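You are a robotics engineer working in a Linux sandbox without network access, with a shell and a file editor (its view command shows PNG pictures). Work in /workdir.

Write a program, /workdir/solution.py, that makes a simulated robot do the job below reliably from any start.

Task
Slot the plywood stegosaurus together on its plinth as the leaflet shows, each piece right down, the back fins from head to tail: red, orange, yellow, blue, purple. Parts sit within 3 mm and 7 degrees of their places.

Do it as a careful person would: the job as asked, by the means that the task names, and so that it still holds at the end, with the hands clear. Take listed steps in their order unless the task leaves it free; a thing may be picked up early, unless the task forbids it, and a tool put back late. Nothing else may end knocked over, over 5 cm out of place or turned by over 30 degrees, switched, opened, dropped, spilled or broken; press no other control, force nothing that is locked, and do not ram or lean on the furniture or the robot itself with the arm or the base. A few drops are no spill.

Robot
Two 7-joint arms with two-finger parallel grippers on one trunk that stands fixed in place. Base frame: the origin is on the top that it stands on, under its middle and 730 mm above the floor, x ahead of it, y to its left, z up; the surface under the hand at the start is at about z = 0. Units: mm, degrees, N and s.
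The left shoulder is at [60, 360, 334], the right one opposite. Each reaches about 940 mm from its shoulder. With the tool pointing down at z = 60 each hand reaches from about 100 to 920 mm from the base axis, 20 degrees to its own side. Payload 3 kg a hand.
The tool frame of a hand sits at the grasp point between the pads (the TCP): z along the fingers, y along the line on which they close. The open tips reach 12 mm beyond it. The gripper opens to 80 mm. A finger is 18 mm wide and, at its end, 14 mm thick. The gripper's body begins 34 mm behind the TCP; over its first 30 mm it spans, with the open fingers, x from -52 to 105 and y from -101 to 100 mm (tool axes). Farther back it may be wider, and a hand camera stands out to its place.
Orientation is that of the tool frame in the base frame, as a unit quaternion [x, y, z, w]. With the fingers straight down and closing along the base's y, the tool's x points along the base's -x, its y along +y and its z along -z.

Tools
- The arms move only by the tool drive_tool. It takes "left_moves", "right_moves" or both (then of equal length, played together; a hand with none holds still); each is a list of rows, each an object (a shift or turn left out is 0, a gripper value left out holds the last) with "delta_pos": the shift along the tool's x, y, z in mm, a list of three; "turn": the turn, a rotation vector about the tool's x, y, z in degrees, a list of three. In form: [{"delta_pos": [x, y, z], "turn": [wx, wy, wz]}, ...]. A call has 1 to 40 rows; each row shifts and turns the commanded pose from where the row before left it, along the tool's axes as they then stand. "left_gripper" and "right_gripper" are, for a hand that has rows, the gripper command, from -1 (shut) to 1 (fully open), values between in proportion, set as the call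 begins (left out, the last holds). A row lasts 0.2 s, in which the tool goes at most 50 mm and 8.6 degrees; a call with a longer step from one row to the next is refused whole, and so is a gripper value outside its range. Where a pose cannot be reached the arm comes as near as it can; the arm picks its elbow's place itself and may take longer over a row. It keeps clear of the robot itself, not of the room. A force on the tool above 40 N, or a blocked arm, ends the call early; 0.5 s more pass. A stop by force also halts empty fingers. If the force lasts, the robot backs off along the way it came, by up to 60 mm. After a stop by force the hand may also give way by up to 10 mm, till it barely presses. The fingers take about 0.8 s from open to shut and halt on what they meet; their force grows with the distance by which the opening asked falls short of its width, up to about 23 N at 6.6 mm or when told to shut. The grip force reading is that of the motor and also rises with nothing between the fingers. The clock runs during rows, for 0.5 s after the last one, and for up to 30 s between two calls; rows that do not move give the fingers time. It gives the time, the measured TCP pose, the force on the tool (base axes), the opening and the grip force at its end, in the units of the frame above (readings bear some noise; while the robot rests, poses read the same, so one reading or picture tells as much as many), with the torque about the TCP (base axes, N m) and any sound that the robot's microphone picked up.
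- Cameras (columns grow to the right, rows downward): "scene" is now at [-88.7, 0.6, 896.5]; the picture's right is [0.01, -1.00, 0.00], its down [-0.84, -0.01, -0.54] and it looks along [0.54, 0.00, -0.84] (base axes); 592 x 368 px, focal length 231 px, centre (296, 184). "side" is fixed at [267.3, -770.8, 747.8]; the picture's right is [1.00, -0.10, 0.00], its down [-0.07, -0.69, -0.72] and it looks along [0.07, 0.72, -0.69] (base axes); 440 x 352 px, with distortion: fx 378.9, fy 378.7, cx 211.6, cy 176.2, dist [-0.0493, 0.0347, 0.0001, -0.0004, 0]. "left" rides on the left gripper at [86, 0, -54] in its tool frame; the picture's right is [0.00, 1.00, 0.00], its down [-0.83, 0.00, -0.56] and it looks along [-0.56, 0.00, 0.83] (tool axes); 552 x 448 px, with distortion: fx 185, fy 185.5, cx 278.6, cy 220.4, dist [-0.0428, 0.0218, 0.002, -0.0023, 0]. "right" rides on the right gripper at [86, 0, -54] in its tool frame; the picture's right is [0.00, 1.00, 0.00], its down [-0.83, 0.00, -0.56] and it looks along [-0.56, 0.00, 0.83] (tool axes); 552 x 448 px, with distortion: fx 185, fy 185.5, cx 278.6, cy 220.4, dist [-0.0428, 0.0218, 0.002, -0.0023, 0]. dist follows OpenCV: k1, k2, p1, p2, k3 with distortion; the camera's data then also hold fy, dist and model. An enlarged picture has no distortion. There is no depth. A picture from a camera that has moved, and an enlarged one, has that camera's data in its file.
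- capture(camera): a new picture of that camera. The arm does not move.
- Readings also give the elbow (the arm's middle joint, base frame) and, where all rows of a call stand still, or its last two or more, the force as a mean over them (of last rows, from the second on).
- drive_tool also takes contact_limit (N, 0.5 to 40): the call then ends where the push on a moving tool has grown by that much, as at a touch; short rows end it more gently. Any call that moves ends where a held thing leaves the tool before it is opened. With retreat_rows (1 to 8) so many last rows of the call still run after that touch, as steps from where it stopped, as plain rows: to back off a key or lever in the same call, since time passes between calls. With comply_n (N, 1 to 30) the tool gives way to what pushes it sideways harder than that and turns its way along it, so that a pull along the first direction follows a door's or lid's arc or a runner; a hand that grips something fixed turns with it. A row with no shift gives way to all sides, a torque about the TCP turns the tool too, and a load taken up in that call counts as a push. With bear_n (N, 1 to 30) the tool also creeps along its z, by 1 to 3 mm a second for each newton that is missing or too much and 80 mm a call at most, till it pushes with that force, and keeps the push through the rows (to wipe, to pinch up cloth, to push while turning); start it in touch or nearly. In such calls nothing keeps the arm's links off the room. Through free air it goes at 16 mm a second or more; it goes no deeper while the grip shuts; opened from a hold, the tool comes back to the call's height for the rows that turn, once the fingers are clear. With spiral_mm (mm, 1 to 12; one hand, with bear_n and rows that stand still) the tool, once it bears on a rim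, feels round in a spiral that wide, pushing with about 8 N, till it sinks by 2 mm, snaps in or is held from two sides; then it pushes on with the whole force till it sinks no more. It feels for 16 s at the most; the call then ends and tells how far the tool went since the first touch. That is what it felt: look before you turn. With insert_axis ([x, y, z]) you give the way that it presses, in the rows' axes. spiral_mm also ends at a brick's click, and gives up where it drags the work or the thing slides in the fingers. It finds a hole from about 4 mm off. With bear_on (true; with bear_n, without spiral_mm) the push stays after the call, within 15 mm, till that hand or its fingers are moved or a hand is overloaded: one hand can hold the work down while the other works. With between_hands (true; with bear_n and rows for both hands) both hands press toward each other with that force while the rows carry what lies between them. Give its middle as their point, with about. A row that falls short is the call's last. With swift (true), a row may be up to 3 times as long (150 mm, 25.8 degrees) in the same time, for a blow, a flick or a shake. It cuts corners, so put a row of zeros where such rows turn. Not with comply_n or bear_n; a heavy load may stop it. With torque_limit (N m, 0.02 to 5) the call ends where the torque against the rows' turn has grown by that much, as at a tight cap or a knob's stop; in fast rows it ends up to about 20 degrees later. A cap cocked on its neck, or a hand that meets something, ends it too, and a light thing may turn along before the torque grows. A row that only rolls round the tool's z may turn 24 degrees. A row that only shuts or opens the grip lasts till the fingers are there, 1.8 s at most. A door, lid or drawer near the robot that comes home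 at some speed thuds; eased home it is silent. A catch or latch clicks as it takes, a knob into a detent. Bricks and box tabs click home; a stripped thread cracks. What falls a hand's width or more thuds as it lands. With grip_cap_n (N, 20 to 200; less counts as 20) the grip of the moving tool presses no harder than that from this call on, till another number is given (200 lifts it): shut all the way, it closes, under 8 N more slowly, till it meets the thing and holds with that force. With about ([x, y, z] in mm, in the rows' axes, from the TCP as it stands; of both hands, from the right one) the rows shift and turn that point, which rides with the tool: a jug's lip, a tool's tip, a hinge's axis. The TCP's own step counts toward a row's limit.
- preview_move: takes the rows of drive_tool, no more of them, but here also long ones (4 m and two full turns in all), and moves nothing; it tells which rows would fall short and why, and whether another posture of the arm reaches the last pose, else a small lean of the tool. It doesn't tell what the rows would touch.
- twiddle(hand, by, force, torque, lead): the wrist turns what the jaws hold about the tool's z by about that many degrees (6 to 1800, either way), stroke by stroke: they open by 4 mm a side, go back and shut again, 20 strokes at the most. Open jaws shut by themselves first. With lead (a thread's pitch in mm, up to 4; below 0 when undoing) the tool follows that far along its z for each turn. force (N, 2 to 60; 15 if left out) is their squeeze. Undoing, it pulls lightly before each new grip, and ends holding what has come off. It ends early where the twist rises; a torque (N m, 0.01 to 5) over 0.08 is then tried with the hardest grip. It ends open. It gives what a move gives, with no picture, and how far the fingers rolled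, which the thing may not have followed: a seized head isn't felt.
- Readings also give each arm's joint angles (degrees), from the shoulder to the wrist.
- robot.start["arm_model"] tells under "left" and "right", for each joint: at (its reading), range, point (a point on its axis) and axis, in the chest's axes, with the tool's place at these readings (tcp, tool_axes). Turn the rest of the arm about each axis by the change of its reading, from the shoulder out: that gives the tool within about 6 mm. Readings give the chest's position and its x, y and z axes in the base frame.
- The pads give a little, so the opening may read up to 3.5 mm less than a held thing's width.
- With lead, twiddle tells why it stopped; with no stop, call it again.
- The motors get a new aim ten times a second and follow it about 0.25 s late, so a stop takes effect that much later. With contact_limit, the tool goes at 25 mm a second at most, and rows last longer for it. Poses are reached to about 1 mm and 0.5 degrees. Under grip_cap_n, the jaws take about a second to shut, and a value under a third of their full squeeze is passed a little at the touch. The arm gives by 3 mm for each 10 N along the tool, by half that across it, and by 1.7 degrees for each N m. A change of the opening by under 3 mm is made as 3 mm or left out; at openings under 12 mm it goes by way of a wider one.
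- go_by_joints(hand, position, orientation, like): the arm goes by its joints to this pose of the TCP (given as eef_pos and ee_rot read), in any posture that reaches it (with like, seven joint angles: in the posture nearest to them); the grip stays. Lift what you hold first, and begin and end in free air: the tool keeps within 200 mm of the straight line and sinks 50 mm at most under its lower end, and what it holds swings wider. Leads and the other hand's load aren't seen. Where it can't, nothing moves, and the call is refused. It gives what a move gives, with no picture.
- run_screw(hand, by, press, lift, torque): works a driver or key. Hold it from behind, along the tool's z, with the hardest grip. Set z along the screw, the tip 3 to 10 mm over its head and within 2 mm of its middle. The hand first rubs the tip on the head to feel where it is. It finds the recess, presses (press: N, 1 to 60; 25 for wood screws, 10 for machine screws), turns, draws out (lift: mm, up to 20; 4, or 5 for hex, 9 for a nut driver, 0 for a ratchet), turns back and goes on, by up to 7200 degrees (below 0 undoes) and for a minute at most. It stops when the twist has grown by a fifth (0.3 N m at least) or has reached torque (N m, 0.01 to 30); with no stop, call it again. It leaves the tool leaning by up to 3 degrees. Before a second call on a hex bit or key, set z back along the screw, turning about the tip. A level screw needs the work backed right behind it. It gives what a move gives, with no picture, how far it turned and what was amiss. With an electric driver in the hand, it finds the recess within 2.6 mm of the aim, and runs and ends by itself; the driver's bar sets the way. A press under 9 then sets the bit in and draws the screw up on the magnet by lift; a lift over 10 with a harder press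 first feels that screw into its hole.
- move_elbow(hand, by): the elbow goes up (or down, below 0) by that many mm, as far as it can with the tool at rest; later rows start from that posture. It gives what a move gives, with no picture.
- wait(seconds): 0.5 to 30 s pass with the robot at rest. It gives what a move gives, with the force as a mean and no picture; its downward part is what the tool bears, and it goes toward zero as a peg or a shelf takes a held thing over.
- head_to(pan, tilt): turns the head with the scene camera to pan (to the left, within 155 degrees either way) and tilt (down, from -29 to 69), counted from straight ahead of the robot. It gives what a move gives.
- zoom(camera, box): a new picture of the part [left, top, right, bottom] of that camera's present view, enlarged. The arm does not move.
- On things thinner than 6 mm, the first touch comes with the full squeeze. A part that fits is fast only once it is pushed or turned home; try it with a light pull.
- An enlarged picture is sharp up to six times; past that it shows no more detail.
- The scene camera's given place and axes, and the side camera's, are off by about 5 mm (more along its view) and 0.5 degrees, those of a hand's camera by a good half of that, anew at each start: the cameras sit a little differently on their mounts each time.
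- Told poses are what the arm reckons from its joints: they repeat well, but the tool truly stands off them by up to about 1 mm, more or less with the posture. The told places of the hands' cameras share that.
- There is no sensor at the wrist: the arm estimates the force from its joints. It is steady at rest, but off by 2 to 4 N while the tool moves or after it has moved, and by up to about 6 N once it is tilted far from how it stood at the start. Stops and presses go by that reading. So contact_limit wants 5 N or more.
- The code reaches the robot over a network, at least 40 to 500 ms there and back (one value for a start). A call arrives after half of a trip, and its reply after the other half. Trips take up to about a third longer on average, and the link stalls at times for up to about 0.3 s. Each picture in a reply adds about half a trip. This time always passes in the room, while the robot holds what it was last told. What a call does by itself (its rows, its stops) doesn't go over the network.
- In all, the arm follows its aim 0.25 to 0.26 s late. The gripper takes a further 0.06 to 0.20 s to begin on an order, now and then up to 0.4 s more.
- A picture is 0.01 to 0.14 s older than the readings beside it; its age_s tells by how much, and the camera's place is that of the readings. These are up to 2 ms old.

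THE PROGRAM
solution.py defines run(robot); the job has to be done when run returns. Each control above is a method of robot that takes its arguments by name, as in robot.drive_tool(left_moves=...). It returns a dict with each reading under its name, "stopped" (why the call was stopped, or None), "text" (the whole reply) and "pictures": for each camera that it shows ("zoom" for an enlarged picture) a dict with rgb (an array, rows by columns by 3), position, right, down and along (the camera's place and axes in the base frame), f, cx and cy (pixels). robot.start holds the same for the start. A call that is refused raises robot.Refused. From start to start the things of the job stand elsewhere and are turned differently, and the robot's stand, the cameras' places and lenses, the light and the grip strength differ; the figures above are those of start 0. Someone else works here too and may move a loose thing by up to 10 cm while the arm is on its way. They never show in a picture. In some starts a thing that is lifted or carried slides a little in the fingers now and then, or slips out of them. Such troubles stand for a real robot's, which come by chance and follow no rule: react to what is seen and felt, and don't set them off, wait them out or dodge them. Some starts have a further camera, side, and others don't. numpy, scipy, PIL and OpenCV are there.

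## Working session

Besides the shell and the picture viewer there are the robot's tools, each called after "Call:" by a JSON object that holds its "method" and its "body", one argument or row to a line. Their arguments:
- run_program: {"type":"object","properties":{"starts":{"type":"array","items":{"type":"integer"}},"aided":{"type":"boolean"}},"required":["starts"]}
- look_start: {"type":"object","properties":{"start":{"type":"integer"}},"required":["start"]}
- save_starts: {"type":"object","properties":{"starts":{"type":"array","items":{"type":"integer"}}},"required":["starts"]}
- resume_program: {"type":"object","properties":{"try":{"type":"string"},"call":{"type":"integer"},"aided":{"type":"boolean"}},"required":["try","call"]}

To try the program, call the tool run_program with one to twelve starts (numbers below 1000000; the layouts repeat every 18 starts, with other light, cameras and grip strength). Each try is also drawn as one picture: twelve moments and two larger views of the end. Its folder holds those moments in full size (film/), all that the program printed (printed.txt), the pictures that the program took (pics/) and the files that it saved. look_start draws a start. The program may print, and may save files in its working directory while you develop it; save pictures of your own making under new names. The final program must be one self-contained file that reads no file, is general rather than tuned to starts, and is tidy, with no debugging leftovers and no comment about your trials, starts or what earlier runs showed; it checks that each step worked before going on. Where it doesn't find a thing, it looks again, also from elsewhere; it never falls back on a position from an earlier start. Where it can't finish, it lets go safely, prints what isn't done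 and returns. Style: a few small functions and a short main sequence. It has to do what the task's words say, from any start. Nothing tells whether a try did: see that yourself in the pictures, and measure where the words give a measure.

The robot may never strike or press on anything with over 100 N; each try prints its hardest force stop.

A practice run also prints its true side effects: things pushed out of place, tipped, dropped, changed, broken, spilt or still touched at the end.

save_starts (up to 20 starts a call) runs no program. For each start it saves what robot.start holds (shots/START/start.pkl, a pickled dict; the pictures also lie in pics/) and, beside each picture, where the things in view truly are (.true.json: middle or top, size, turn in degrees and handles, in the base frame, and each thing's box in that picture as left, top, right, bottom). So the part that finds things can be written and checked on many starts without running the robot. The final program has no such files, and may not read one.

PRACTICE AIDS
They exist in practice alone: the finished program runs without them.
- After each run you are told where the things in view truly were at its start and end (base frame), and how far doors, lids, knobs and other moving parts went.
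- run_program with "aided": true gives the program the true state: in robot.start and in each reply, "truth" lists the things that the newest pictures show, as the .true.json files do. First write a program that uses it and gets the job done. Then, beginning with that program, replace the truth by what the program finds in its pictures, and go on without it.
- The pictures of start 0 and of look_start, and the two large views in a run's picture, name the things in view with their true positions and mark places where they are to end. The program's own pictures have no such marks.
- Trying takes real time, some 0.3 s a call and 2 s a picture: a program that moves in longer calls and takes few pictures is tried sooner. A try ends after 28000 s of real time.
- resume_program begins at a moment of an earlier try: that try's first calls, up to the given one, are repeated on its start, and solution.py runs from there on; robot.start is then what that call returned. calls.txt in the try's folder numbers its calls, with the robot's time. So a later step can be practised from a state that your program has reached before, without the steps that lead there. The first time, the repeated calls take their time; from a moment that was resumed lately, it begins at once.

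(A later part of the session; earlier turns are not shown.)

```bash
cd /workdir && cat dev/p3_arm.py dev/p4_work.py dev/p0_debug.py dev/lib.py
```

```text
# ---------------------------------------------------------------- arms

HAND_BALLS = np.array([(0, y, -55, 24) for y in (-80, -40, 0, 40, 80)] +
                      [(0, 0, -3, 16), (88, 0, -58, 22), (-40, 0, -62, 24)], float)
LINK_RADII = np.array([62, 62, 62, 62, 55, 52, 50, 50, 52, 52, 52, 52, 48, 50], float)
MAST = np.array([(0, 0, z, 45) for z in range(0, 900, 50)], float)


class Arm:
    """One arm's kinematics, for many postures at once, and its moves."""

    def __init__(self, robot, hand):
        self.robot, self.hand = robot, hand
        model, chest = robot.start['arm_model'][hand], np.array(robot.start['chest position'])
        self.zero, self.limits = np.radians(model['at']), np.radians(model['range']).T
        self.points = np.array(model['point']) + chest
        self.axes = np.array(model['axis']) / norm(model['axis'], axis=1)[:, None]
        self.home = shift(*(chest + model['tcp']))
        self.home[:3, :3] = Rotation.from_matrix(np.transpose(model['tool_axes'])).as_matrix()
        self.side = np.sign(self.points[0, 1])
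        self.base = np.array([(*self.points[0, :2], z, 78) for z in range(40, 360, 60)])
        self.seeds = np.random.default_rng(0).uniform(*self.limits, (160, 7))
        self.note(robot.start)
        self.aim = self.pose

    def note(self, reply):
        self.pose = shift(*reply[self.hand + '_eef_pos'])
        self.pose[:3, :3] = Rotation.from_quat(reply[self.hand + '_ee_rot']).as_matrix()
        self.posture = np.radians(reply[self.hand + '_joint angles'])
        self.gap = reply[self.hand + '_finger_gap']
        self.force = np.array(reply[self.hand + '_wrist_force'])
        self.torque = np.array(reply[self.hand + '_ft_torque'])
        self.stopped = reply['stopped']

    def forward(self, postures):
        """The tool's poses, and each joint's point and axis."""
        axes_now, place = np.eye(3)[None], np.zeros((len(postures), 3))
        points, axes = [], []
        for point, axis, angle in zip(self.points, self.axes, (postures - self.zero).T[..., None, None]):
            points.append(axes_now @ point + place)
            axes.append(axes_now @ axis + 0 * place)
            spin = np.cross(np.eye(3), axis)
            axes_now = axes_now @ (np.eye(3) + np.sin(angle) * spin + (1 - np.cos(angle)) * (spin @ spin))
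            place = points[-1] - axes_now @ point
        links = np.tile(np.eye(4), (len(postures), 1, 1))
        links[:, :3, :3], links[:, :3, 3] = axes_now, place
        return links @ self.home, np.stack(points, 1), np.stack(axes, 1)

    def solve(self, goal, postures, rounds):
        """Draws the postures to the goal; tells which got there."""
        for _ in range(rounds):
            tools, points, axes = self.forward(postures)
            twist = Rotation.from_matrix(goal[:3, :3] @ tools[:, :3, :3].transpose(0, 2, 1)).as_rotvec()
            miss = np.c_[(goal[:3, 3] - tools[:, :3, 3]) / 300, twist]
            slope = np.concatenate([np.cross(axes, tools[:, None, :3, 3] - points) / 300, axes], 2)
            pull = np.linalg.solve(slope.transpose(0, 2, 1) @ slope + 1e-3 * np.eye(6), miss[..., None])
            step = (slope @ pull)[..., 0]
            step /= np.maximum(1, 2 * abs(step).max(1, keepdims=True))
            postures = (postures + step).clip(self.limits[0] + 0.02, self.limits[1] - 0.02)
        return postures, norm(miss, axis=1) < 3e-3

    def balls(self, postures, load=()):
        """Balls (x, y, z, radius) that cover the links, then the hand and its load."""
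        tools, points, axes = self.forward(postures)
        shoulder, upper, elbow, wrist = (points[:, j] for j in (0, 2, 3, 4))
        fore = axes[:, 4] * np.sign(np.sum(axes[:, 4] * (wrist - elbow), 1, keepdims=True))
        tcp, down = tools[:, :3, 3], tools[:, :3, 2]
        links = [(shoulder + upper) / 2, (shoulder + 3 * upper) / 4, elbow + 40 * axes[:, 3], elbow - 40 * axes[:, 3],
                 wrist - 300 * fore, wrist - 210 * fore, wrist - 120 * fore + 45 * axes[:, 5],
                 wrist - 120 * fore - 45 * axes[:, 5], wrist + 55 * axes[:, 5], wrist - 55 * axes[:, 5], wrist,
                 tcp - 207 * down, tcp - 255 * down, tcp - 140 * down]
        carried = np.array([*HAND_BALLS, *load])
        centres = np.concatenate([np.stack(links, 1), tcp[:, None] + carried[:, :3] @ tools[:, :3, :3].transpose(0, 2, 1)], 1)
        radii = np.broadcast_to(np.r_[LINK_RADII, carried[:, 3]][:, None], (*centres.shape[:2], 1))
        return np.concatenate([centres, radii], 2)

    def slide(self, goal, speed=30.0, gap=None, **options):
        """Takes the tool straight to the goal, at so many mm a row."""
        moved, turned = offset(self.aim, goal)
        count = int(min(40, max(1, np.ceil(norm(moved) / speed), np.ceil(norm(turned) / 7))))
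        rows = [{'delta_pos': (turn(*(-turned * i / count))[:3, :3] @ moved / count).tolist(),
                 'turn': (turned / count).tolist()} for i in range(count)]
        if gap is not None:
            options[self.hand + '_gripper'] = gap / 40 - 1
        self.note(self.robot.drive_tool(**{self.hand + '_moves': rows}, **options))
        self.aim = self.pose if self.stopped or not near(self.pose, goal, 12, 6) else goal
        return not self.stopped

    def steer(self, goal, mm, degrees):
        """Goes to the goal and takes out what the readings still show amiss."""
        self.slide(goal, speed=6)
        for _ in range(6):
            log('    steer', np.concatenate(offset(goal, self.pose)), np.concatenate(offset(goal, self.aim)))
            if near(self.pose, goal, mm, degrees) or self.stopped:
                break
            self.slide(self.aim @ nudge(0.5 * np.concatenate(offset(self.pose, goal))))

    def grip(self, gap):
        self.slide(self.aim, gap=gap)

    def swing(self, posture):
        """Takes the arm to the posture by its joints."""
        goal = self.forward(posture[None])[0][0]
        try:
            self.note(self.robot.go_by_joints(
                hand=self.hand, position=goal[:3, 3].tolist(), like=np.degrees(posture).tolist(),
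                orientation=Rotation.from_matrix(goal[:3, :3]).as_quat().tolist()))
        except self.robot.Refused as refusal:
            raise Trouble(f'the {self.hand} arm cannot go that way ({refusal})')
        self.aim = self.pose if self.stopped else goal
        if self.stopped:
            raise Trouble(f'the {self.hand} arm was stopped on its way ({self.stopped})')


def least_gap(balls, others):
    gaps = norm(balls[:, :, None, :3] - others[:, :3], axis=3) - others[:, 3]
    return gaps.min(2) - balls[..., 3]


class Planner:
    """Chooses postures and ways that keep an arm off its stops, the robot and the things."""

    def __init__(self, arms):
        self.arms = arms
        self.things = np.array([(0, 0, -1000, 1)], float)
        self.back = 450

    def cost(self, arm, postures, load=(), floor=None):
        """With a floor, the hand and its load keep above it and off the things as well."""
        other = self.arms['left' if arm.hand == 'right' else 'right']
        balls = arm.balls(postures, load)
        x, y, z, radius = balls.transpose(2, 0, 1)
        gaps = np.minimum(least_gap(balls, np.r_[MAST, other.base, other.balls(other.posture[None])[0]]),
                          np.minimum(760 - x, 850 - abs(y)) - radius)
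        gaps[:, 5:] = np.minimum(gaps[:, 5:], least_gap(balls[:, 5:], arm.base) + 10)
        clear = np.minimum(least_gap(balls, self.things), z - radius - np.full(z.shape[1], floor or 60))
        if floor is None:
            clear[:, len(LINK_RADII):] = np.inf
        leaflet = np.maximum(0.87 * (self.back - x) + 0.5 * z, z - 275) - radius
        margins = np.degrees(np.minimum(postures - arm.limits[0], arm.limits[1] - postures))
        return (((14 - margins).clip(0) / 4) ** 2).sum(1) + (((45 - gaps.min(1)).clip(0) / 10) ** 2
                + ((20 - clear.min(1)).clip(0) / 6) ** 2 + ((20 - leaflet.min(1)).clip(0) / 20) ** 2
                + ((60 - np.degrees(postures[:, 3])).clip(0) / 8) ** 2)

    def postures(self, arm, poses):
        """The postures at the first pose from which the arm follows the others, and their costs."""
        first, ok = arm.solve(poses[0], np.r_[arm.posture[None], arm.seeds], 35)
        first = now = first[ok]
        if not len(first):
            return first, np.zeros(0)
        costs = self.cost(arm, first)
        for pose in poses[1:]:
            later, ok = arm.solve(pose, now, 8)
            costs = np.maximum(costs, self.cost(arm, later) + np.where(ok, 0, np.inf))
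            costs += 2 * (abs(later - now).max(1) - 0.4).clip(0)
            now = later
        return first[np.isfinite(costs)], costs[np.isfinite(costs)]

    def route(self, arm, goal, load, floor):
        """The postures to pass on the best of some ways to the goal."""
        rng = np.random.default_rng(1)
        mix = np.linspace(0, 1, 14)[:, None]
        best, via, spread = np.inf, (arm.posture + goal) / 2, 0.0
        for attempt in range(150):
            trial = (via + spread * rng.normal(size=7)).clip(*arm.limits)
            way = np.r_[arm.posture + mix * (trial - arm.posture), trial + mix * (goal - trial)]
            costs = self.cost(arm, way, load, floor)
            excess = (costs - max(costs[0], costs[-1])).clip(0)
            total = excess.max() + excess.mean() + 0.5 * norm(np.diff(way, axis=0), axis=1).sum()
            if total < best:
                best, via, chosen, worst = total, trial, way, excess.max()
            if worst < 0.5:
                break
            spread = rng.uniform(0.05, 0.6)
        return chosen, worst

# ---------------------------------------------------------------- the work

AREA = np.array([(70, -720), (560, 640)])
UPRIGHT = (10, 10, 0.7, 1.5, 1.5, 10)
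SEATED = (3, 3, 3, 1.5, 1.5, 1.5)
IN_HAND = (10, 0.5, 10, 0.5, 10, 0.5)
OPEN, CLEAR = 22, 140


def grasp(x, z, lean, side=1):
    """The tool in a piece's frame: at x, z, leaning toward +x, with the camera on top."""
    return shift(x, 0, z) @ turn(y=180 + lean) @ turn(z=90 - 90 * side)


def grasps(name):
    """The ways to hold a piece that leave the hand clear of the others, each with how much it is disliked."""
    if name == 'body':
        return [(grasp(0, 63, 0), 0), (grasp(0, 63, 0, -1), 0)]
    if 'legs' in name:
        return [(grasp(0, 72, 0), 0), (grasp(9, 73, 25), 0.5), (grasp(12, 72, 45), 2)]
    steep = grasp(22, 45, 55)
    if name == 'purple':
        return [(steep, 0)]
    return [(grasp(20, min(44, 14 + 38 * FIN_SCALES[name]), 30), 0), (grasp(18, 40, 0), 1), (steep, 2)]


def both_ways(name, pose):
    return [pose] if name == 'body' else [pose, pose @ turn(z=180)]


def box_round(pose, solid, margin):
    signs = np.array(np.meshgrid((-1, 1), (-1, 1), (-1, 1))).reshape(3, -1).T
    return put(pose, solid.corners).reshape(-1, 1, 3) + margin * signs * (1, 1, 0.2)


def balls_of(solid, pose):
    points = put(pose, solid.patches[::max(1, len(solid.patches) // 24), 0] * (1, 0, 1))
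    return np.c_[points, np.full(len(points), 14)]


class Builder:
    def __init__(self, robot):
        self.robot = robot
        self.arms = {hand: Arm(robot, hand) for hand in ('left', 'right')}
        self.cameras = {hand: Camera(robot, hand, arm) for hand, arm in self.arms.items()}
        self.scene = Camera(robot, 'scene')
        self.planner = Planner(self.arms)
        self.plinth, self.loose, self.seated = None, {}, []
        self.arm, self.held = None, None

    # -- getting about

    def model(self):
        """The plinth and what is seated on it."""
        if self.plinth is None:
            return []
        return [(PLINTH, self.plinth)] + [(SOLIDS[name], self.plinth @ SEATS[name]) for name in self.seated]

    def travel(self, arm, poses):
        """Takes the tool to the first pose, in a posture from which it can follow the others."""
        self.planner.things = np.concatenate([MAST[:1]] + [balls_of(*thing) for thing in self.model()[1:]])
        postures, costs = self.planner.postures(arm, poses)
        if not len(postures):
            raise Trouble(f'the {arm.hand} arm does not reach')
        goal = postures[np.argmin(costs + 0.6 * abs(postures - arm.posture).sum(1))]
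        load = balls_of(SOLIDS[self.held[0]], self.held[1])[::2] if self.held and arm is self.arm else ()
        way, worst = self.planner.route(arm, goal, load, CLEAR - 25)
        log('travel', arm.hand, poses[0][:3, 3], 'cost', costs.min(), 'route', worst, np.degrees(goal))
        gone = np.r_[0, np.cumsum(abs(np.diff(way, axis=0)).max(1))]
        for part in np.linspace(0, 1, int(gone[-1] / 0.7) + 2)[1:]:
            arm.swing(way[np.searchsorted(gone, part * gone[-1] - 1e-9)])
        arm.slide(poses[0])

    def park(self, arm):
        arm.slide(raised(arm.aim, max(0, 240 - arm.aim[2, 3])), gap=80)
        self.travel(arm, [shift(330, arm.side * 620, 340) @ turn(y=180)])

    def use(self, arm):
        if self.arm not in (None, arm):
            self.park(self.arm)
        self.arm = arm

    def look(self, points=None, but=None):
        blockers = [thing for thing in self.model() if thing[0] is not but]
        return self.cameras[self.arm.hand].look(points, blockers)

    # -- finding things

    def standing(self, view, solid, area):
        """The poses at which the view shows such a piece standing in a rack."""
        poses = placings(view, solid, shift(z=RACK_FLOOR), *area, range(0, 360 if solid is BODY else 180, 6))
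        found = []
        taken = [pose for other, pose in self.model() if other is solid]
        for pose, support in search(view, solid, poses, UPRIGHT, RACK_TOP + 1):
            if support > 0.72 and all(norm(pose[:3, 3] - other[:3, 3]) > 30 for other in found + taken):
                log('  seen', solid.colour, six(pose), support)
                found.append(pose)
        return found

    def take_stock(self, view):
        if self.plinth is None:
            poses = placings(view, PLINTH, np.eye(4), *AREA, range(-180, 0, 6))
            for pose, support in search(view, PLINTH, poses, (10, 10, 1, 0.3, 0.3, 5), 2)[:1]:
                log('  plinth', six(pose), support)
                self.plinth = pose if support > 0.52 else None
        for name, solid in SOLIDS.items():
            if name not in self.loose and name not in self.seated:
                others = [pose for other, pose in self.loose.items() if SOLIDS[other] is solid]
                for pose in self.standing(view, solid, AREA):
                    if all(norm(pose[:3, 3] - other[:3, 3]) > 35 for other in others):
                        self.loose.setdefault(name, pose)

    def survey(self, wanted):
        """Looks over the top, from the head and then from the hands, till the plinth and these pieces are found."""
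        def done():
            return self.plinth is not None and all(name in self.loose for name in wanted)

        for middle in (0, 330, -330):
            if not done():
                self.take_stock(self.scene.look([(x, middle + y, 40) for x in AREA[:, 0] for y in (-310, 310)]))
        hands = ('left', 'right') if 'legs' in wanted[0] else ('right', 'left')
        for hand in hands:
            for x, y in ((380, 430), (420, 150)):
                if not done():
                    self.use(self.arms[hand])
                    self.travel(self.arm, [shift(x, self.arm.side * y, 290) @ turn(y=205)])
                    self.take_stock(self.look([(x - 100 + u, self.arm.side * y + v, 40)
                                               for u in (-200, 220) for v in (-260, 260)]))
        if not done():
            raise Trouble('it is nowhere to be seen' if self.plinth is not None else 'the plinth is not to be seen')

    def start(self):
        self.robot.head_to(pan=0, tilt=62)
        self.scene.look()
        for arm in self.arms.values():
            arm.slide(raised(arm.aim, max(0, 370 - arm.aim[2, 3])), gap=80)
        for hand, arm in self.arms.items():
            self.park(arm)
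            ok = self.cameras[hand].calibrate()
            log('calibrated', hand, ok, six(inv(self.cameras[hand].told) @ self.cameras[hand].mount))

    # -- picking

    def hover_height(self, name):
        """How far above its seat a piece is clear of all that is seated."""
        top = max(pose[2, 3] + solid.height for solid, pose in self.model())
        return max(top + 30, CLEAR) - (self.plinth @ SEATS[name])[2, 3]

    def choose(self, name, pose):
        """The arm and the grasp that best reach both the piece and its seat."""
        def cost(arm, base, tool, rise):
            return self.planner.postures(arm, [raised(base @ tool, h) for h in np.linspace(rise, 0, 4)])[1].min(initial=999)

        options = []
        for arm in self.arms.values():
            for tool, dislike in grasps(name):
                seat = min(cost(arm, base, tool, self.hover_height(name)) for base in both_ways(name, self.plinth @ SEATS[name]))
                options += [(seat + cost(arm, base, tool, CLEAR) + dislike + (arm is not self.arm), arm, base, tool)
                            for base in both_ways(name, pose) if seat < 999]
        best = min(options, key=lambda option: option[0], default=[999])
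        if best[0] >= 999:
            raise Trouble('no arm reaches it')
        log('choose', name, best[0], best[1].hand, six(best[2]), six(best[3]))
        return best[1:]

    def approach(self, name):
        """Brings a hand over the piece and measures it; gives the piece's pose and the grasp."""
        solid = SOLIDS[name]
        for _ in range(4):
            if name not in self.loose:
                self.survey([name])
            arm, pose, tool = self.choose(name, self.loose.pop(name))
            self.use(arm)
            above = raised(pose @ tool, CLEAR - 20)
            aside = 45 if (arm.pose[:3, 3] - above[:3, 3]) @ above[:3, 1] > 0 else -45
            self.travel(arm, [above @ shift(y=aside), raised(pose @ tool, 60), pose @ tool])
            area = pose[:2, 3] + [(-140, -140), (140, 140)]
            found = self.standing(self.look(box_round(pose, solid, 40)), solid, area) or self.standing(self.look(), solid, area)
            if not found:
                continue
            seen = min(found, key=lambda other: norm(other[:3, 3] - pose[:3, 3]))
            seen = min(both_ways(name, seen), key=lambda other: norm(offset(pose, other)[1]))
            self.loose[name] = seen
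            if not near(pose, seen, 60, 15):
                continue
            arm.slide(raised(seen @ tool, CLEAR - 20), gap=OPEN)
            arm.slide(raised(seen @ tool, solid.height - tool[2, 3] + 30))
            pose, support = fit([self.look(box_round(seen, solid, 8))], solid, seen, (2, 2, 0.5, 1, 1, 1), 3, RACK_TOP + 1)
            log('  close', six(pose), support, np.concatenate(offset(seen, pose)))
            if support > 0.7:
                return pose, tool
            arm.slide(raised(seen @ tool, CLEAR - 20))
        raise Trouble('it is not where it was seen')

    def pick(self, name):
        pose, tool = self.approach(name)
        arm, goal = self.arm, pose @ tool
        arm.steer(raised(goal, SOLIDS[name].height - tool[2, 3] + 22), 0.6, 0.5)
        if not arm.slide(goal, speed=5, contact_limit=10):
            arm.slide(raised(arm.aim, CLEAR))
            raise Trouble('the fingers met something on the way down')
        arm.grip(0)
        log('  gripped', arm.gap, arm.force, np.concatenate(offset(goal, arm.pose)))
        del self.loose[name]
        self.held = name, inv(tool)
        arm.slide(raised(goal, 20), speed=5)
        arm.slide(raised(goal, CLEAR), speed=20)
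        self.check_hold()

    def check_hold(self):
        """Measures how the piece sits in the fingers."""
        name, hold = self.held
        solid, arm = SOLIDS[name], self.arm
        if not 5 < arm.gap < 12:
            self.held = None
            arm.grip(OPEN)
            raise Trouble('it is not in the fingers')
        view = self.look(box_round(arm.pose @ hold, solid, 10))
        pose, support = fit([view], solid, arm.pose @ hold, IN_HAND, 2)
        match = band(view, solid, pose[None])[0]
        if match < 0.85:
            slides = np.array([shift(x, 0, z) @ turn(y=a) for x in range(-16, 17, 2) for z in range(-16, 17, 2) for a in range(-30, 31, 3)])
            found = search(view, solid, arm.pose @ slides @ hold, IN_HAND, rate=band) + [(pose, support)]
            pose, support = max(found, key=lambda result: band(view, solid, result[0][None])[0])
        log('  hold', np.concatenate(offset(hold, inv(arm.pose) @ pose)), support, match, band(view, solid, pose[None])[0], arm.gap)
        keep(view, [(solid, pose)])
        self.held = name, inv(arm.pose) @ pose
        view.blockers.append((solid, pose))

    # -- placing

    def measure_seat(self, name, reach):
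        """Where the piece has to go, as the carrying hand's camera shows it."""
        base = 'body' if name in FIN_SCALES else None
        solid, place = (BODY, SEATS['body']) if base else (PLINTH, np.eye(4))
        view = self.look(box_round(self.plinth @ place, solid, reach), but=solid)
        view.blockers.append((SOLIDS[name], self.arm.pose @ self.held[1]))
        pose, support = fit([view], solid, self.plinth @ place, (reach, reach, 2, 0.5, 0.5, 2), reach, 2)
        log('  seat', six(pose @ inv(place)), support)
        keep(view, [(solid, pose, 2)])
        if support < 0.5:
            raise Trouble('its seat is not to be seen')
        if not base:
            self.plinth = pose
        return pose @ inv(place) @ SEATS[name]

    def place(self, name):
        arm, rise = self.arm, self.hover_height(name)
        depth = 30 if name in FIN_SCALES else 40 if name == 'body' else 15

        def path(seat):
            return [raised(seat @ inv(self.held[1]), h) for h in np.linspace(rise, 0, 4)]

        seat = min(both_ways(name, self.plinth @ SEATS[name]), key=lambda s: self.planner.postures(arm, path(s))[1].min(initial=999))
        flip = inv(self.plinth @ SEATS[name]) @ seat
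        self.travel(arm, path(seat))
        self.check_hold()
        seat = self.measure_seat(name, 4 if self.seated else 20) @ flip
        arm.slide(raised(seat @ inv(self.held[1]), depth + 8), speed=12)
        self.check_hold()
        seat = self.measure_seat(name, 2) @ flip
        goal = seat @ inv(self.held[1])
        arm.steer(raised(goal, depth + 2), 0.2, 0.15)
        for k in range(depth + 14):
            ok = arm.slide(raised(arm.aim, -1))
            arm.note(self.robot.wait(seconds=0.5))
            log('  down', arm.aim[2, 3] - goal[2, 3], np.concatenate(offset(seat, arm.pose @ self.held[1])), arm.force, arm.torque, arm.stopped)
            if not ok or arm.force[2] > 24:
                break
        self.check_hold()
        if arm.pose[2, 3] - goal[2, 3] > 3:
            raise SystemExit
        arm.grip(OPEN)
        self.held = None
        arm.slide(raised(arm.aim, 30), speed=6)
        arm.slide(raised(arm.aim, rise - 30))
        solid = SOLIDS[name]
        view = self.look(box_round(seat, solid, 10))
        pose, support = fit([view], solid, seat, SEATED, 3)
        log('  seated', np.concatenate(offset(seat, pose)), support)
        keep(view, [(solid, pose)])
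        self.seated.append(name)


def run(robot):
    builder = Builder(robot)
    builder.start()
    builder.survey(list(SOLIDS))
    for name in SOLIDS:
        builder.pick(name)
        builder.place(name)
    builder.park(builder.arm)

# DEBUG
import time,pickle
_RAW=True
def _name(s): return next(k for k,v in {**SOLIDS,'plinth':PLINTH,'finger':FINGER,'palm':PALM}.items() if v is s)
_init=View.__init__
def _i(self,picture,white,*a):
    self.picture={k:v for k,v in picture.items()}; self.white=white; _init(self,picture,white,*a)
View.__init__=_i
np.set_printoptions(suppress=True, linewidth=200, precision=2)
_LOG = open('log.txt', 'w'); _N = [0]
def log(*a):
    print(*[round(float(x), 2) if isinstance(x, (float, np.floating)) else x for x in a], file=_LOG, flush=True)
def six(p): return np.r_[p[:3,3],Rotation.from_matrix(p[:3,:3]).as_euler('xyz',degrees=True)]
def keep(view,items):
    sc=1
    im=np.clip(170*np.clip(view.image,0,9)**.8,0,255).astype(np.uint8)[:448,:,::-1].copy()
    for it in items:
        solid,pose=it[:2]; e=Edges(view,solid,pose,.5,*it[2:])
        if not len(e.weights): continue
        for q,w,m,k in zip(view.project(put(pose,e.points)),e.weights/(e.lengths+1e-9),e.misses(pose),e.scale):
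            cv2.circle(im,(int(q[0]+.5),int(q[1]+.5)),1,(255,255,255) if w>.1 and abs(m)<.8+.25*k else (255,0,255),-1)
    _N[0]+=1
    if _RAW: pickle.dump(dict(picture=view.picture,white=view.white,pose=view.pose,blockers=[(_name(s),p) for s,p in view.blockers],items=[(_name(i[0]),*i[1:]) for i in items]),open(f'k{_N[0]:03d}.pkl','wb'))
    cv2.imwrite(f'k{_N[0]:03d}.jpg',im[::-1,::-1]); print(f'      (k{_N[0]})',file=_LOG,flush=True)
import sys,time,pickle,os
for _f in ('p1_geometry','p2_vision','p3_arm'): exec(open(f'/workdir/dev/{_f}.py').read())
def log(*a): pass
np.set_printoptions(suppress=True,linewidth=190,precision=2)
def draw(view,items,sc=1.5,flip=False,gamma=.8):
    im=np.clip(170*np.clip(view.image,0,9)**gamma,0,255).astype(np.uint8)[:448,:,::-1]
    im=cv2.resize(im,None,fx=sc,fy=sc,interpolation=cv2.INTER_CUBIC)
    for it in items:
        solid,pose=it[:2]; e=Edges(view,solid,pose,.5,*it[2:])
        if not len(e.weights): continue
        for q,w,m,k in zip(view.project(put(pose,e.points)),e.weights/(e.lengths+1e-9),e.misses(pose),e.scale):
            c=(255,255,255) if w>.1 and abs(m)<.8+.25*k else (255,0,255)
            cv2.circle(im,(int((q[0]+.5)*sc),int((q[1]+.5)*sc)),1,c,-1)
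    return im[::-1,::-1].copy() if flip else im
def mont(ims,cols,out='/workdir/pics/m.png',sc=1):
    H=max(i.shape[0] for i in ims); W=max(i.shape[1] for i in ims); rows=(len(ims)+cols-1)//cols
    M=np.zeros((rows*H,cols*W,3),np.uint8)
    for k,i in enumerate(ims): M[k//cols*H:k//cols*H+i.shape[0],k%cols*W:k%cols*W+i.shape[1]]=i
    cv2.imwrite(out,cv2.resize(M,None,fx=sc,fy=sc,interpolation=cv2.INTER_AREA))
def six(p): return np.r_[p[:3,3],Rotation.from_matrix(p[:3,:3]).as_euler('xyz',degrees=True)]
ALL={**SOLIDS,'plinth':PLINTH,'finger':FINGER,'palm':PALM}
def loadk(f):
    d=pickle.load(open(f,'rb')); return View(d['picture'],d['white'],d['pose'],[(ALL[n],p) for n,p in d['blockers']]),[(ALL[i[0]],*i[1:]) for i in d['items']]
```

View /workdir/start0/pics/000_scene.png

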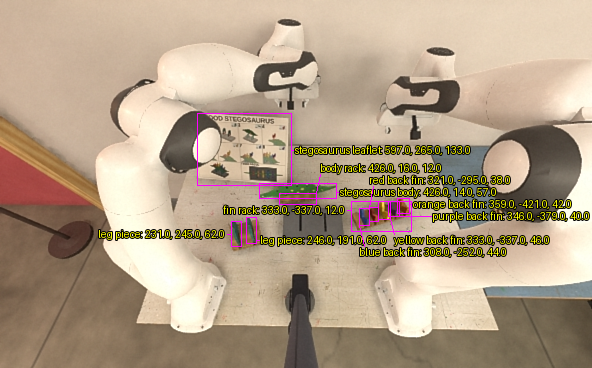

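```bash
cd /workdir && ls runs runs/008_start0 runs/009_start0 | head -120; cat runs/008_start0/log.txt | grep -v -e steer -e down | head -120
```

```text
runs:
002_start0
003_start0
004_start0
005_start0
006_start0
006_start10
006_start14
006_start16
006_start5
006_start6
007_start0
008_start0
009_start0

runs/008_start0:
calls.txt
film
film.png
k001.jpg
k002.jpg
k003.jpg
k004.jpg
k005.jpg
k006.jpg
k007.jpg
k008.jpg
k009.jpg
k010.jpg
k011.jpg
k012.jpg
k013.jpg
k014.jpg
k015.jpg
k016.jpg
k017.jpg
k018.jpg
k019.jpg
k020.jpg
k021.jpg
k022.jpg
k023.jpg
k024.jpg
k025.jpg
k026.jpg
k027.jpg
k028.jpg
k029.jpg
k030.jpg
k031.jpg
k032.jpg
k033.jpg
k034.jpg
k035.jpg
k036.jpg
k037.jpg
k038.jpg
k039.jpg
k040.jpg
k041.jpg
k042.jpg
k043.jpg
k044.jpg
k045.jpg
k046.jpg
k047.jpg
k048.jpg
k049.jpg
log.txt
pics
printed.txt
solution.py

runs/009_start0:
calls.txt
film
film.png
k001.jpg
k001.pkl
k002.jpg
k002.pkl
k003.jpg
k003.pkl
k004.jpg
k004.pkl
k005.jpg
k005.pkl
k006.jpg
k006.pkl
k007.jpg
k007.pkl
k008.jpg
k008.pkl
k009.jpg
k009.pkl
k010.jpg
k010.pkl
k011.jpg
k011.pkl
k012.jpg
k012.pkl
k013.jpg
k013.pkl
k014.jpg
k014.pkl
k015.jpg
k015.pkl
log.txt
pics
printed.txt
solution.py
travel left [330. 620. 340.] cost 0.0 route 0.0 [-41.94 -31.18  -1.83 148.05  -1.06  63.12 -43.02]
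calibrated left True [ 2.26 -0.96 -3.21  0.    0.05 -0.15]
travel right [ 330. -620.  340.] cost 0.0 route 0.0 [-41.99 -31.18  -1.76 148.05  -1.02  63.12 -43.04]
calibrated right True [-0.49  1.81  3.89  0.01  0.11  0.23]
  plinth [283.11 -65.04  -3.12  -0.41  -0.15 -90.18] 0.76
  seen teal [237.68 173.99  11.98  -0.44   1.39  15.62] 0.97
  seen teal [223.2  227.31  11.88  -0.47   1.04  15.97] 0.97
  seen teal [237.68 173.99  11.98  -0.44   1.39  15.62] 0.97
  seen teal [223.2  227.31  11.88  -0.47   1.04  15.97] 0.97
  seen green [416.64   0.45  10.59  -0.38   0.22 -83.26] 0.86
  seen red [ 311.18 -308.6    11.92    0.28    0.81   15.54] 0.89
  seen yellow [ 323.41 -351.67   11.99   -0.5     1.49   15.84] 0.91
  seen blue [ 298.22 -266.64   11.92   -0.03    1.42   15.86] 0.96
  seen purple [ 337.05 -394.19   11.94   -1.09    0.43   16.01] 0.93
  seen orange [ 348.62 -436.21   11.91   -0.78    1.24   15.68] 0.88
choose front legs 1.0 right [237.68 173.99  11.98  -0.44   1.39  15.62] [  0.   0.  72. 180.   0. 180.]
travel right [251.33 131.65 204.3 ] cost 0.0 route 0.0 [ 70.99   7.18  -2.45 129.74   1.64  44.28  51.74]
  seen teal [230.67 245.07  12.33  -0.07   0.04  15.84] 0.98
choose front legs 0.0 right [230.67 245.07  12.33  -0.07   0.04  15.84] [  0.   0.  72. 180.   0. 180.]
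travel right [242.97 201.88 204.39] cost 0.0 route 0.0 [ 68.61  16.15   3.48 117.14  -1.34  46.83  57.03]
  seen teal [230.71 244.73  12.44  -0.13   0.09  15.86] 0.98
  close [230.28 244.84  12.43   0.01   0.15  15.84] 1.0 [-0.38  0.23 -0.01  0.14  0.06 -0.02]
  gripped 9.0 [ 0.8 -0.4  0.7] [ 0.46  0.46 -0.17  0.11 -0.02 -0.14]
  hold [ 1.1  -0.01 -0.3  -0.02 -0.84 -0.12] 1.0 0.64 0.66 9.0
      (k1)
travel right [283.84 -14.84 212.31] cost 0.0 route 0.0 [ 52.97 -12.     3.93 151.71   2.72  41.08  54.8 ]
  hold [ 0.17  0.06  0.03  0.02 -0.3   0.03] 0.97 0.66 0.69 9.0
      (k2)
  seat [289.67 -50.41   0.02  -0.02   0.01 -90.08] 0.66
      (k3)
  hold [-0.45 -0.03  0.69 -0.01  0.69 -0.03] 0.99 0.64 0.65 9.0
      (k4)
  seat [289.9  -50.45   0.32   0.03   0.03 -90.07] 0.97
      (k5)
  hold [-0.31 -0.19  4.39 -0.18  0.05  0.09] 1.0 0.54 0.58 9.0
      (k6)
  seated [-0.91  0.15  1.72  0.01  0.5  -0.  ] 1.0
      (k7)
choose hind legs 0.0 right [223.2  227.31  11.88  -0.47   1.04  15.97] [  0.   0.  72. 180.   0. 180.]
travel right [236.68 184.98 204.23] cost 0.0 route 0.0 [ 59.48  14.15  12.77 120.36  -3.44  46.86  58.3 ]
  seen teal [246.12 191.15  11.95  -0.08   0.05  15.8 ] 1.0
  close [245.53 191.16  12.78  -0.02   0.13  15.81] 1.0 [-0.57  0.17  0.84  0.06  0.07  0.01]
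  gripped 9.0 [-0.3  1.  -0.3] [ 0.27  0.05  0.18 -0.04 -0.01 -0.18]
  hold [ 0.78 -0.03 -0.41 -0.03 -0.82 -0.14] 1.0 0.69 0.7 9.0
      (k8)
travel right [ 290.04 -100.51  216.76] cost 0.0 route 0.0 [ 56.14 -24.94  -8.78 162.82  -4.54  42.42  51.48]
  hold [ 0.13  0.03 -0.02  0.01 -0.15  0.04] 1.0 0.69 0.72 9.0
      (k9)
  seat [289.8  -50.27  -0.13  -0.02  -0.03 -90.07] 0.9
      (k10)
  hold [-0.14  0.03  0.08  0.02  0.03  0.02] 1.0 0.62 0.65 9.0
      (k11)
  seat [289.8  -50.28   0.14   0.1   -0.03 -90.1 ] 0.91
      (k12)
  hold [-0.22 -0.27  6.41 -0.27  0.09  0.11] 1.0 0.5 0.58 9.0
      (k13)
  seated [-1.55  0.02  2.08  0.06  1.08  0.01] 0.99
      (k14)
choose body 1.08 right [416.64   0.45  10.59  -0.38   0.22 -83.26] [  0.   0.  63. 180.   0.   0.]
travel right [372.39  -5.01 193.88] cost 1.08 route 0.0 [ 54.95  -0.14  -6.37 141.63   0.63  38.65 -48.66]
  seen green [423.75  17.02  12.56   0.15  -0.05  96.52] 0.75
choose body 1.62 right [423.75  17.02  12.56   0.15  -0.05  96.52] [  0.   0.  63. 180.   0. 180.]
travel right [379.22  11.87 195.68] cost 1.62 route 0.0 [ 56.53   2.2   -7.17 138.31   0.65  39.58 -47.67]
  seen green [423.88  16.87  12.3   -0.17   0.   -83.51] 0.99
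choose body 1.65 right [423.88  16.87  12.3   -0.17   0.   -83.51] [  0.   0.  63. 180.   0.   0.]
travel right [379.36  11.8  195.43] cost 1.65 route 0.0 [ 56.37   2.25  -7.03 138.28   0.62  39.61 -47.62]
  seen green [423.88  16.97  12.24  -0.18   0.07 -83.49] 1.0
  close [423.75  17.23  12.57  -0.21   0.03 -83.51] 1.0 [-0.27 -0.11  0.34 -0.03 -0.05 -0.01]
  gripped 9.0 [-0.5  0.8  0.9] [-0.56 -0.18 -0.43 -0.03 -0.07 -0.15]
  hold [ 2.68 -0.13 -0.58 -0.03 -0.11 -0.08] 1.0 0.61 0.63 9.0
      (k15)
travel right [289.66 -47.64 207.75] cost 0.0 route 0.0 [ 51.46 -15.86   2.38 156.75   0.94  38.96 -36.96]
  hold [-0.01  0.02  0.03  0.01 -0.   -0.01] 0.99 0.68 0.68 9.0
      (k16)
  seat [288.28 -48.85   0.1   -0.01  -0.14 -90.09] 0.73
      (k17)
  hold [-0.01  0.06  0.02  0.04  0.01 -0.01] 1.0 0.67 0.67 9.0
      (k18)
  seat [288.41 -49.19   0.08   0.01  -0.01 -90.13] 0.89
      (k19)
  hold [ 1.28 -0.05  6.14 -0.04 -0.27  0.01] 0.98 0.64 0.64 9.0
      (k20)
  seated [-0.08  0.14  1.54 -0.1   0.02 -0.15] 1.0
      (k21)
choose red 0.0 right [ 311.18 -308.6    11.92    0.28    0.81   15.54] [ 20.    0.   40.6 180.  -30.  180. ]
travel right [ 319.   -259.93  172.45] cost 0.0 route 0.0 [ 21.17 -11.53  -1.52 156.06   2.29  66.21   2.65]
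  seen red [ 320.41 -294.83   11.64    0.08    0.35   16.59] 0.82
  close [ 320.77 -294.45   11.68   -0.05   -0.03   16.7 ] 1.0 [ 0.45  0.27  0.04 -0.13 -0.37  0.11]
  gripped 9.0 [ 0.  -0.2  0.1] [ 0.06  0.16 -0.21 -0.13 -0.1   0.1 ]
  hold [-0.53 -0.01  0.67 -0.05  0.55 -0.08] 0.98 0.8 0.8 9.0
      (k22)
travel right [308.71  34.79 234.21] cost 0.0 route 0.02 [ 34.36   4.45  15.53 127.52  22.48  69.51  38.15]
  hold [ 0.01 -0.02  0.07 -0.03 -0.03 -0.01] 0.98 0.79 0.79 9.0
      (k23)
  seat [289.49 -50.57   0.79  -0.04  -0.12 -90.26] 0.99
      (k24)
  hold [ 0.   -0.    0.04  0.   -0.01  0.01] 0.98 0.79 0.79 9.0
      (k25)
  seat [289.37 -50.84   1.31  -0.09  -0.1  -90.26] 0.97
      (k26)
  hold [-3.72 -0.2   5.15 -0.2   5.17  0.14] 0.98 0.78 0.78 9.0
      (k27)
  seated [-0.33 -0.13 -0.85  0.04 -0.06  0.05] 1.0
      (k28)
choose orange 0.0 right [ 348.62 -436.21   11.91   -0.78    1.24   15.68] [ 20.   0.  44. 180. -30. 180.]
travel right [ 356.45 -386.65  174.86] cost 0.0 route 0.0 [ -7.44  -9.19   7.4  153.2   -8.49  66.18 -10.39]
  seen orange [ 358.72 -420.96   12.14   -0.      0.08   16.63] 0.96
  close [ 358.7  -420.57   11.89   -0.05    0.09   16.68] 0.98 [ 0.09  0.38 -0.25 -0.05  0.01  0.05]
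  gripped 9.0 [-0.5  0.4  0.8] [ 0.23 -0.53 -0.27  0.11 -0.09  0.03]
  hold [-0.07 -0.01  0.41 -0.08  0.39 -0.09] 0.98 0.75 0.75 9.0
      (k29)
travel right [308.24  -7.23 237.81] cost 0.0 route 0.22 [ -5.69  -1.32  52.   133.1   23.32  70.81  33.85]
  hold [ 0.04  0.01  0.02  0.01 -0.03 -0.01] 0.98 0.67 0.67 9.0
      (k30)
  seat [289.11 -51.11   0.89   0.    -0.14 -90.2 ] 0.98
      (k31)
  hold [-0.02  0.01  0.03  0.01  0.02  0.  ] 0.98 0.68 0.68 9.0
      (k32)
  seat [289.13 -50.92   1.17  -0.02  -0.14 -90.19] 0.95
      (k33)
```

```bash
cd /workdir && cat dev/mont.py; python dev/mont.py pics/m.png 4 0.6 runs/008_start0/k00[1-7].jpg runs/008_start0/k01[5-9].jpg runs/008_start0/k02[1-6].jpg runs/008_start0/k028.jpg runs/008_start0/k049.jpg; cat runs/008_start0/log.txt | grep -v -e steer -e down | tail -42; tail -5 runs/008_start0/printed.txt; cat runs/008_start0/calls.txt | tail -3
```

```text
import sys,cv2,numpy as np
out=sys.argv[1]; cols=int(sys.argv[2]); sc=float(sys.argv[3]); fs=sys.argv[4:]
ims=[cv2.imread(f) for f in fs]
H=max(i.shape[0] for i in ims); W=max(i.shape[1] for i in ims)
rows=(len(ims)+cols-1)//cols
M=np.zeros((rows*H,cols*W,3),np.uint8)
for k,i in enumerate(ims):
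    i=i.copy(); cv2.putText(i,'/'.join(fs[k].split('/')[-1:])[:-4],(3,12),0,.45,(255,0,255),1)
    M[k//cols*H:k//cols*H+i.shape[0],k%cols*W:k%cols*W+i.shape[1]]=i
cv2.imwrite(out,cv2.resize(M,None,fx=sc,fy=sc,interpolation=cv2.INTER_CUBIC if sc>1 else cv2.INTER_AREA))
      (k37)
  seat [289.07 -50.49   0.97  -0.03  -0.14 -90.12] 0.99
      (k38)
  hold [-0.01 -0.01  0.   -0.01  0.01  0.  ] 0.98 0.59 0.59 9.0
      (k39)
  seat [289.03 -50.49   0.93  -0.02  -0.09 -90.12] 0.89
      (k40)
  hold [-3.64 -0.1   7.96 -0.1   4.08  0.07] 0.99 0.6 0.6 9.0
      (k41)
  seated [-0.04 -0.01  0.17 -0.01  0.2   0.04] 0.99
      (k42)
choose blue 0.0 right [ 298.22 -266.64   11.92   -0.03    1.42   15.86] [ 20.   0.  44. 180. -30. 180.]
travel right [ 306.2  -217.57  175.39] cost 0.0 route 0.15 [ -6.31 -12.72  33.87 154.47  12.66  68.16   1.01]
  seen blue [ 307.69 -252.47   12.17    0.06    0.06   16.61] 0.99
  close [ 307.94 -252.22   11.99   -0.05    0.11   16.69] 0.99 [ 0.31  0.17 -0.18 -0.11  0.06  0.07]
  gripped 9.0 [0.1 1.  1.1] [ 0.25 -0.37 -0.26 -0.11 -0.14 -0.02]
  hold [ 0.04  0.01  0.4  -0.06  0.11 -0.09] 0.99 0.66 0.66 9.0
      (k43)
travel right [308.17 -91.23 275.43] cost 0.0 route 0.0 [  5.64 -15.45  31.31 140.1   24.64  80.32  24.17]
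  hold [ 0.01 -0.02  0.1  -0.02  0.   -0.01] 0.98 0.74 0.74 9.0
      (k44)
  seat [288.87 -50.55   0.89  -0.05  -0.15 -90.13] 0.94
      (k45)
  hold [-0.01  0.02 -0.04  0.01  0.01  0.01] 0.99 0.74 0.75 9.0
      (k46)
  seat [289.12 -50.34   1.01  -0.02  -0.1  -90.11] 0.99
      (k47)
  hold [-4.03 -0.    6.81 -0.    4.59  0.01] 1.0 0.76 0.76 9.0
      (k48)
  seated [ 0.17 -0.18 -0.18 -0.05 -0.01 -0.04] 0.93
      (k49)
choose purple 9.74 right [ 337.05 -394.19   11.94   -1.09    0.43   16.01] [ 22.   0.  45. 180. -55. 180.]
travel right [ 345.87 -343.97  175.91] cost 9.74 route 0.0 [  5.14   6.99   3.1  138.99  -7.26  89.22  -3.14]
  seen purple [ 336.07 -393.44   11.9    -0.23    1.25   15.92] 0.87
choose purple 10.97 right [ 336.07 -393.44   11.9    -0.23    1.25   15.92] [ 22.   0.  45. 180. -55. 180.]
travel right [ 345.77 -343.69  176.23] cost 10.97 route 0.0 [  3.71   7.58   4.35 138.43  -7.02  90.05  -3.74]
  seen purple [ 336.03 -393.37   11.91   -0.15    1.24   15.88] 0.87
choose purple 10.98 right [ 336.03 -393.37   11.91   -0.15    1.24   15.88] [ 22.   0.  45. 180. -55. 180.]
travel right [ 345.77 -343.69  176.31] cost 10.98 route 0.0 [  3.66   7.57   4.36 138.43  -6.97  90.06  -3.8 ]
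  seen purple [ 336.01 -393.39   11.92   -0.19    1.26   15.92] 0.87
choose purple 10.99 right [ 336.01 -393.39   11.92   -0.19    1.26   15.92] [ 22.   0.  45. 180. -55. 180.]
travel right [ 345.73 -343.67  176.28] cost 10.99 route 0.0 [  3.68   7.58   4.37 138.43  -7.    90.07  -3.78]
    pose, tool = self.approach(name)
                 ~~~~~~~~~~~~~^^^^^^
  File "solution.py", line 773, in approach
    raise Trouble('it is not where it was seen')
<run_path>.Trouble: it is not where it was seen
855 808.7 s drive_tool
856 808.8 s zoom
857 808.9 s zoom
```

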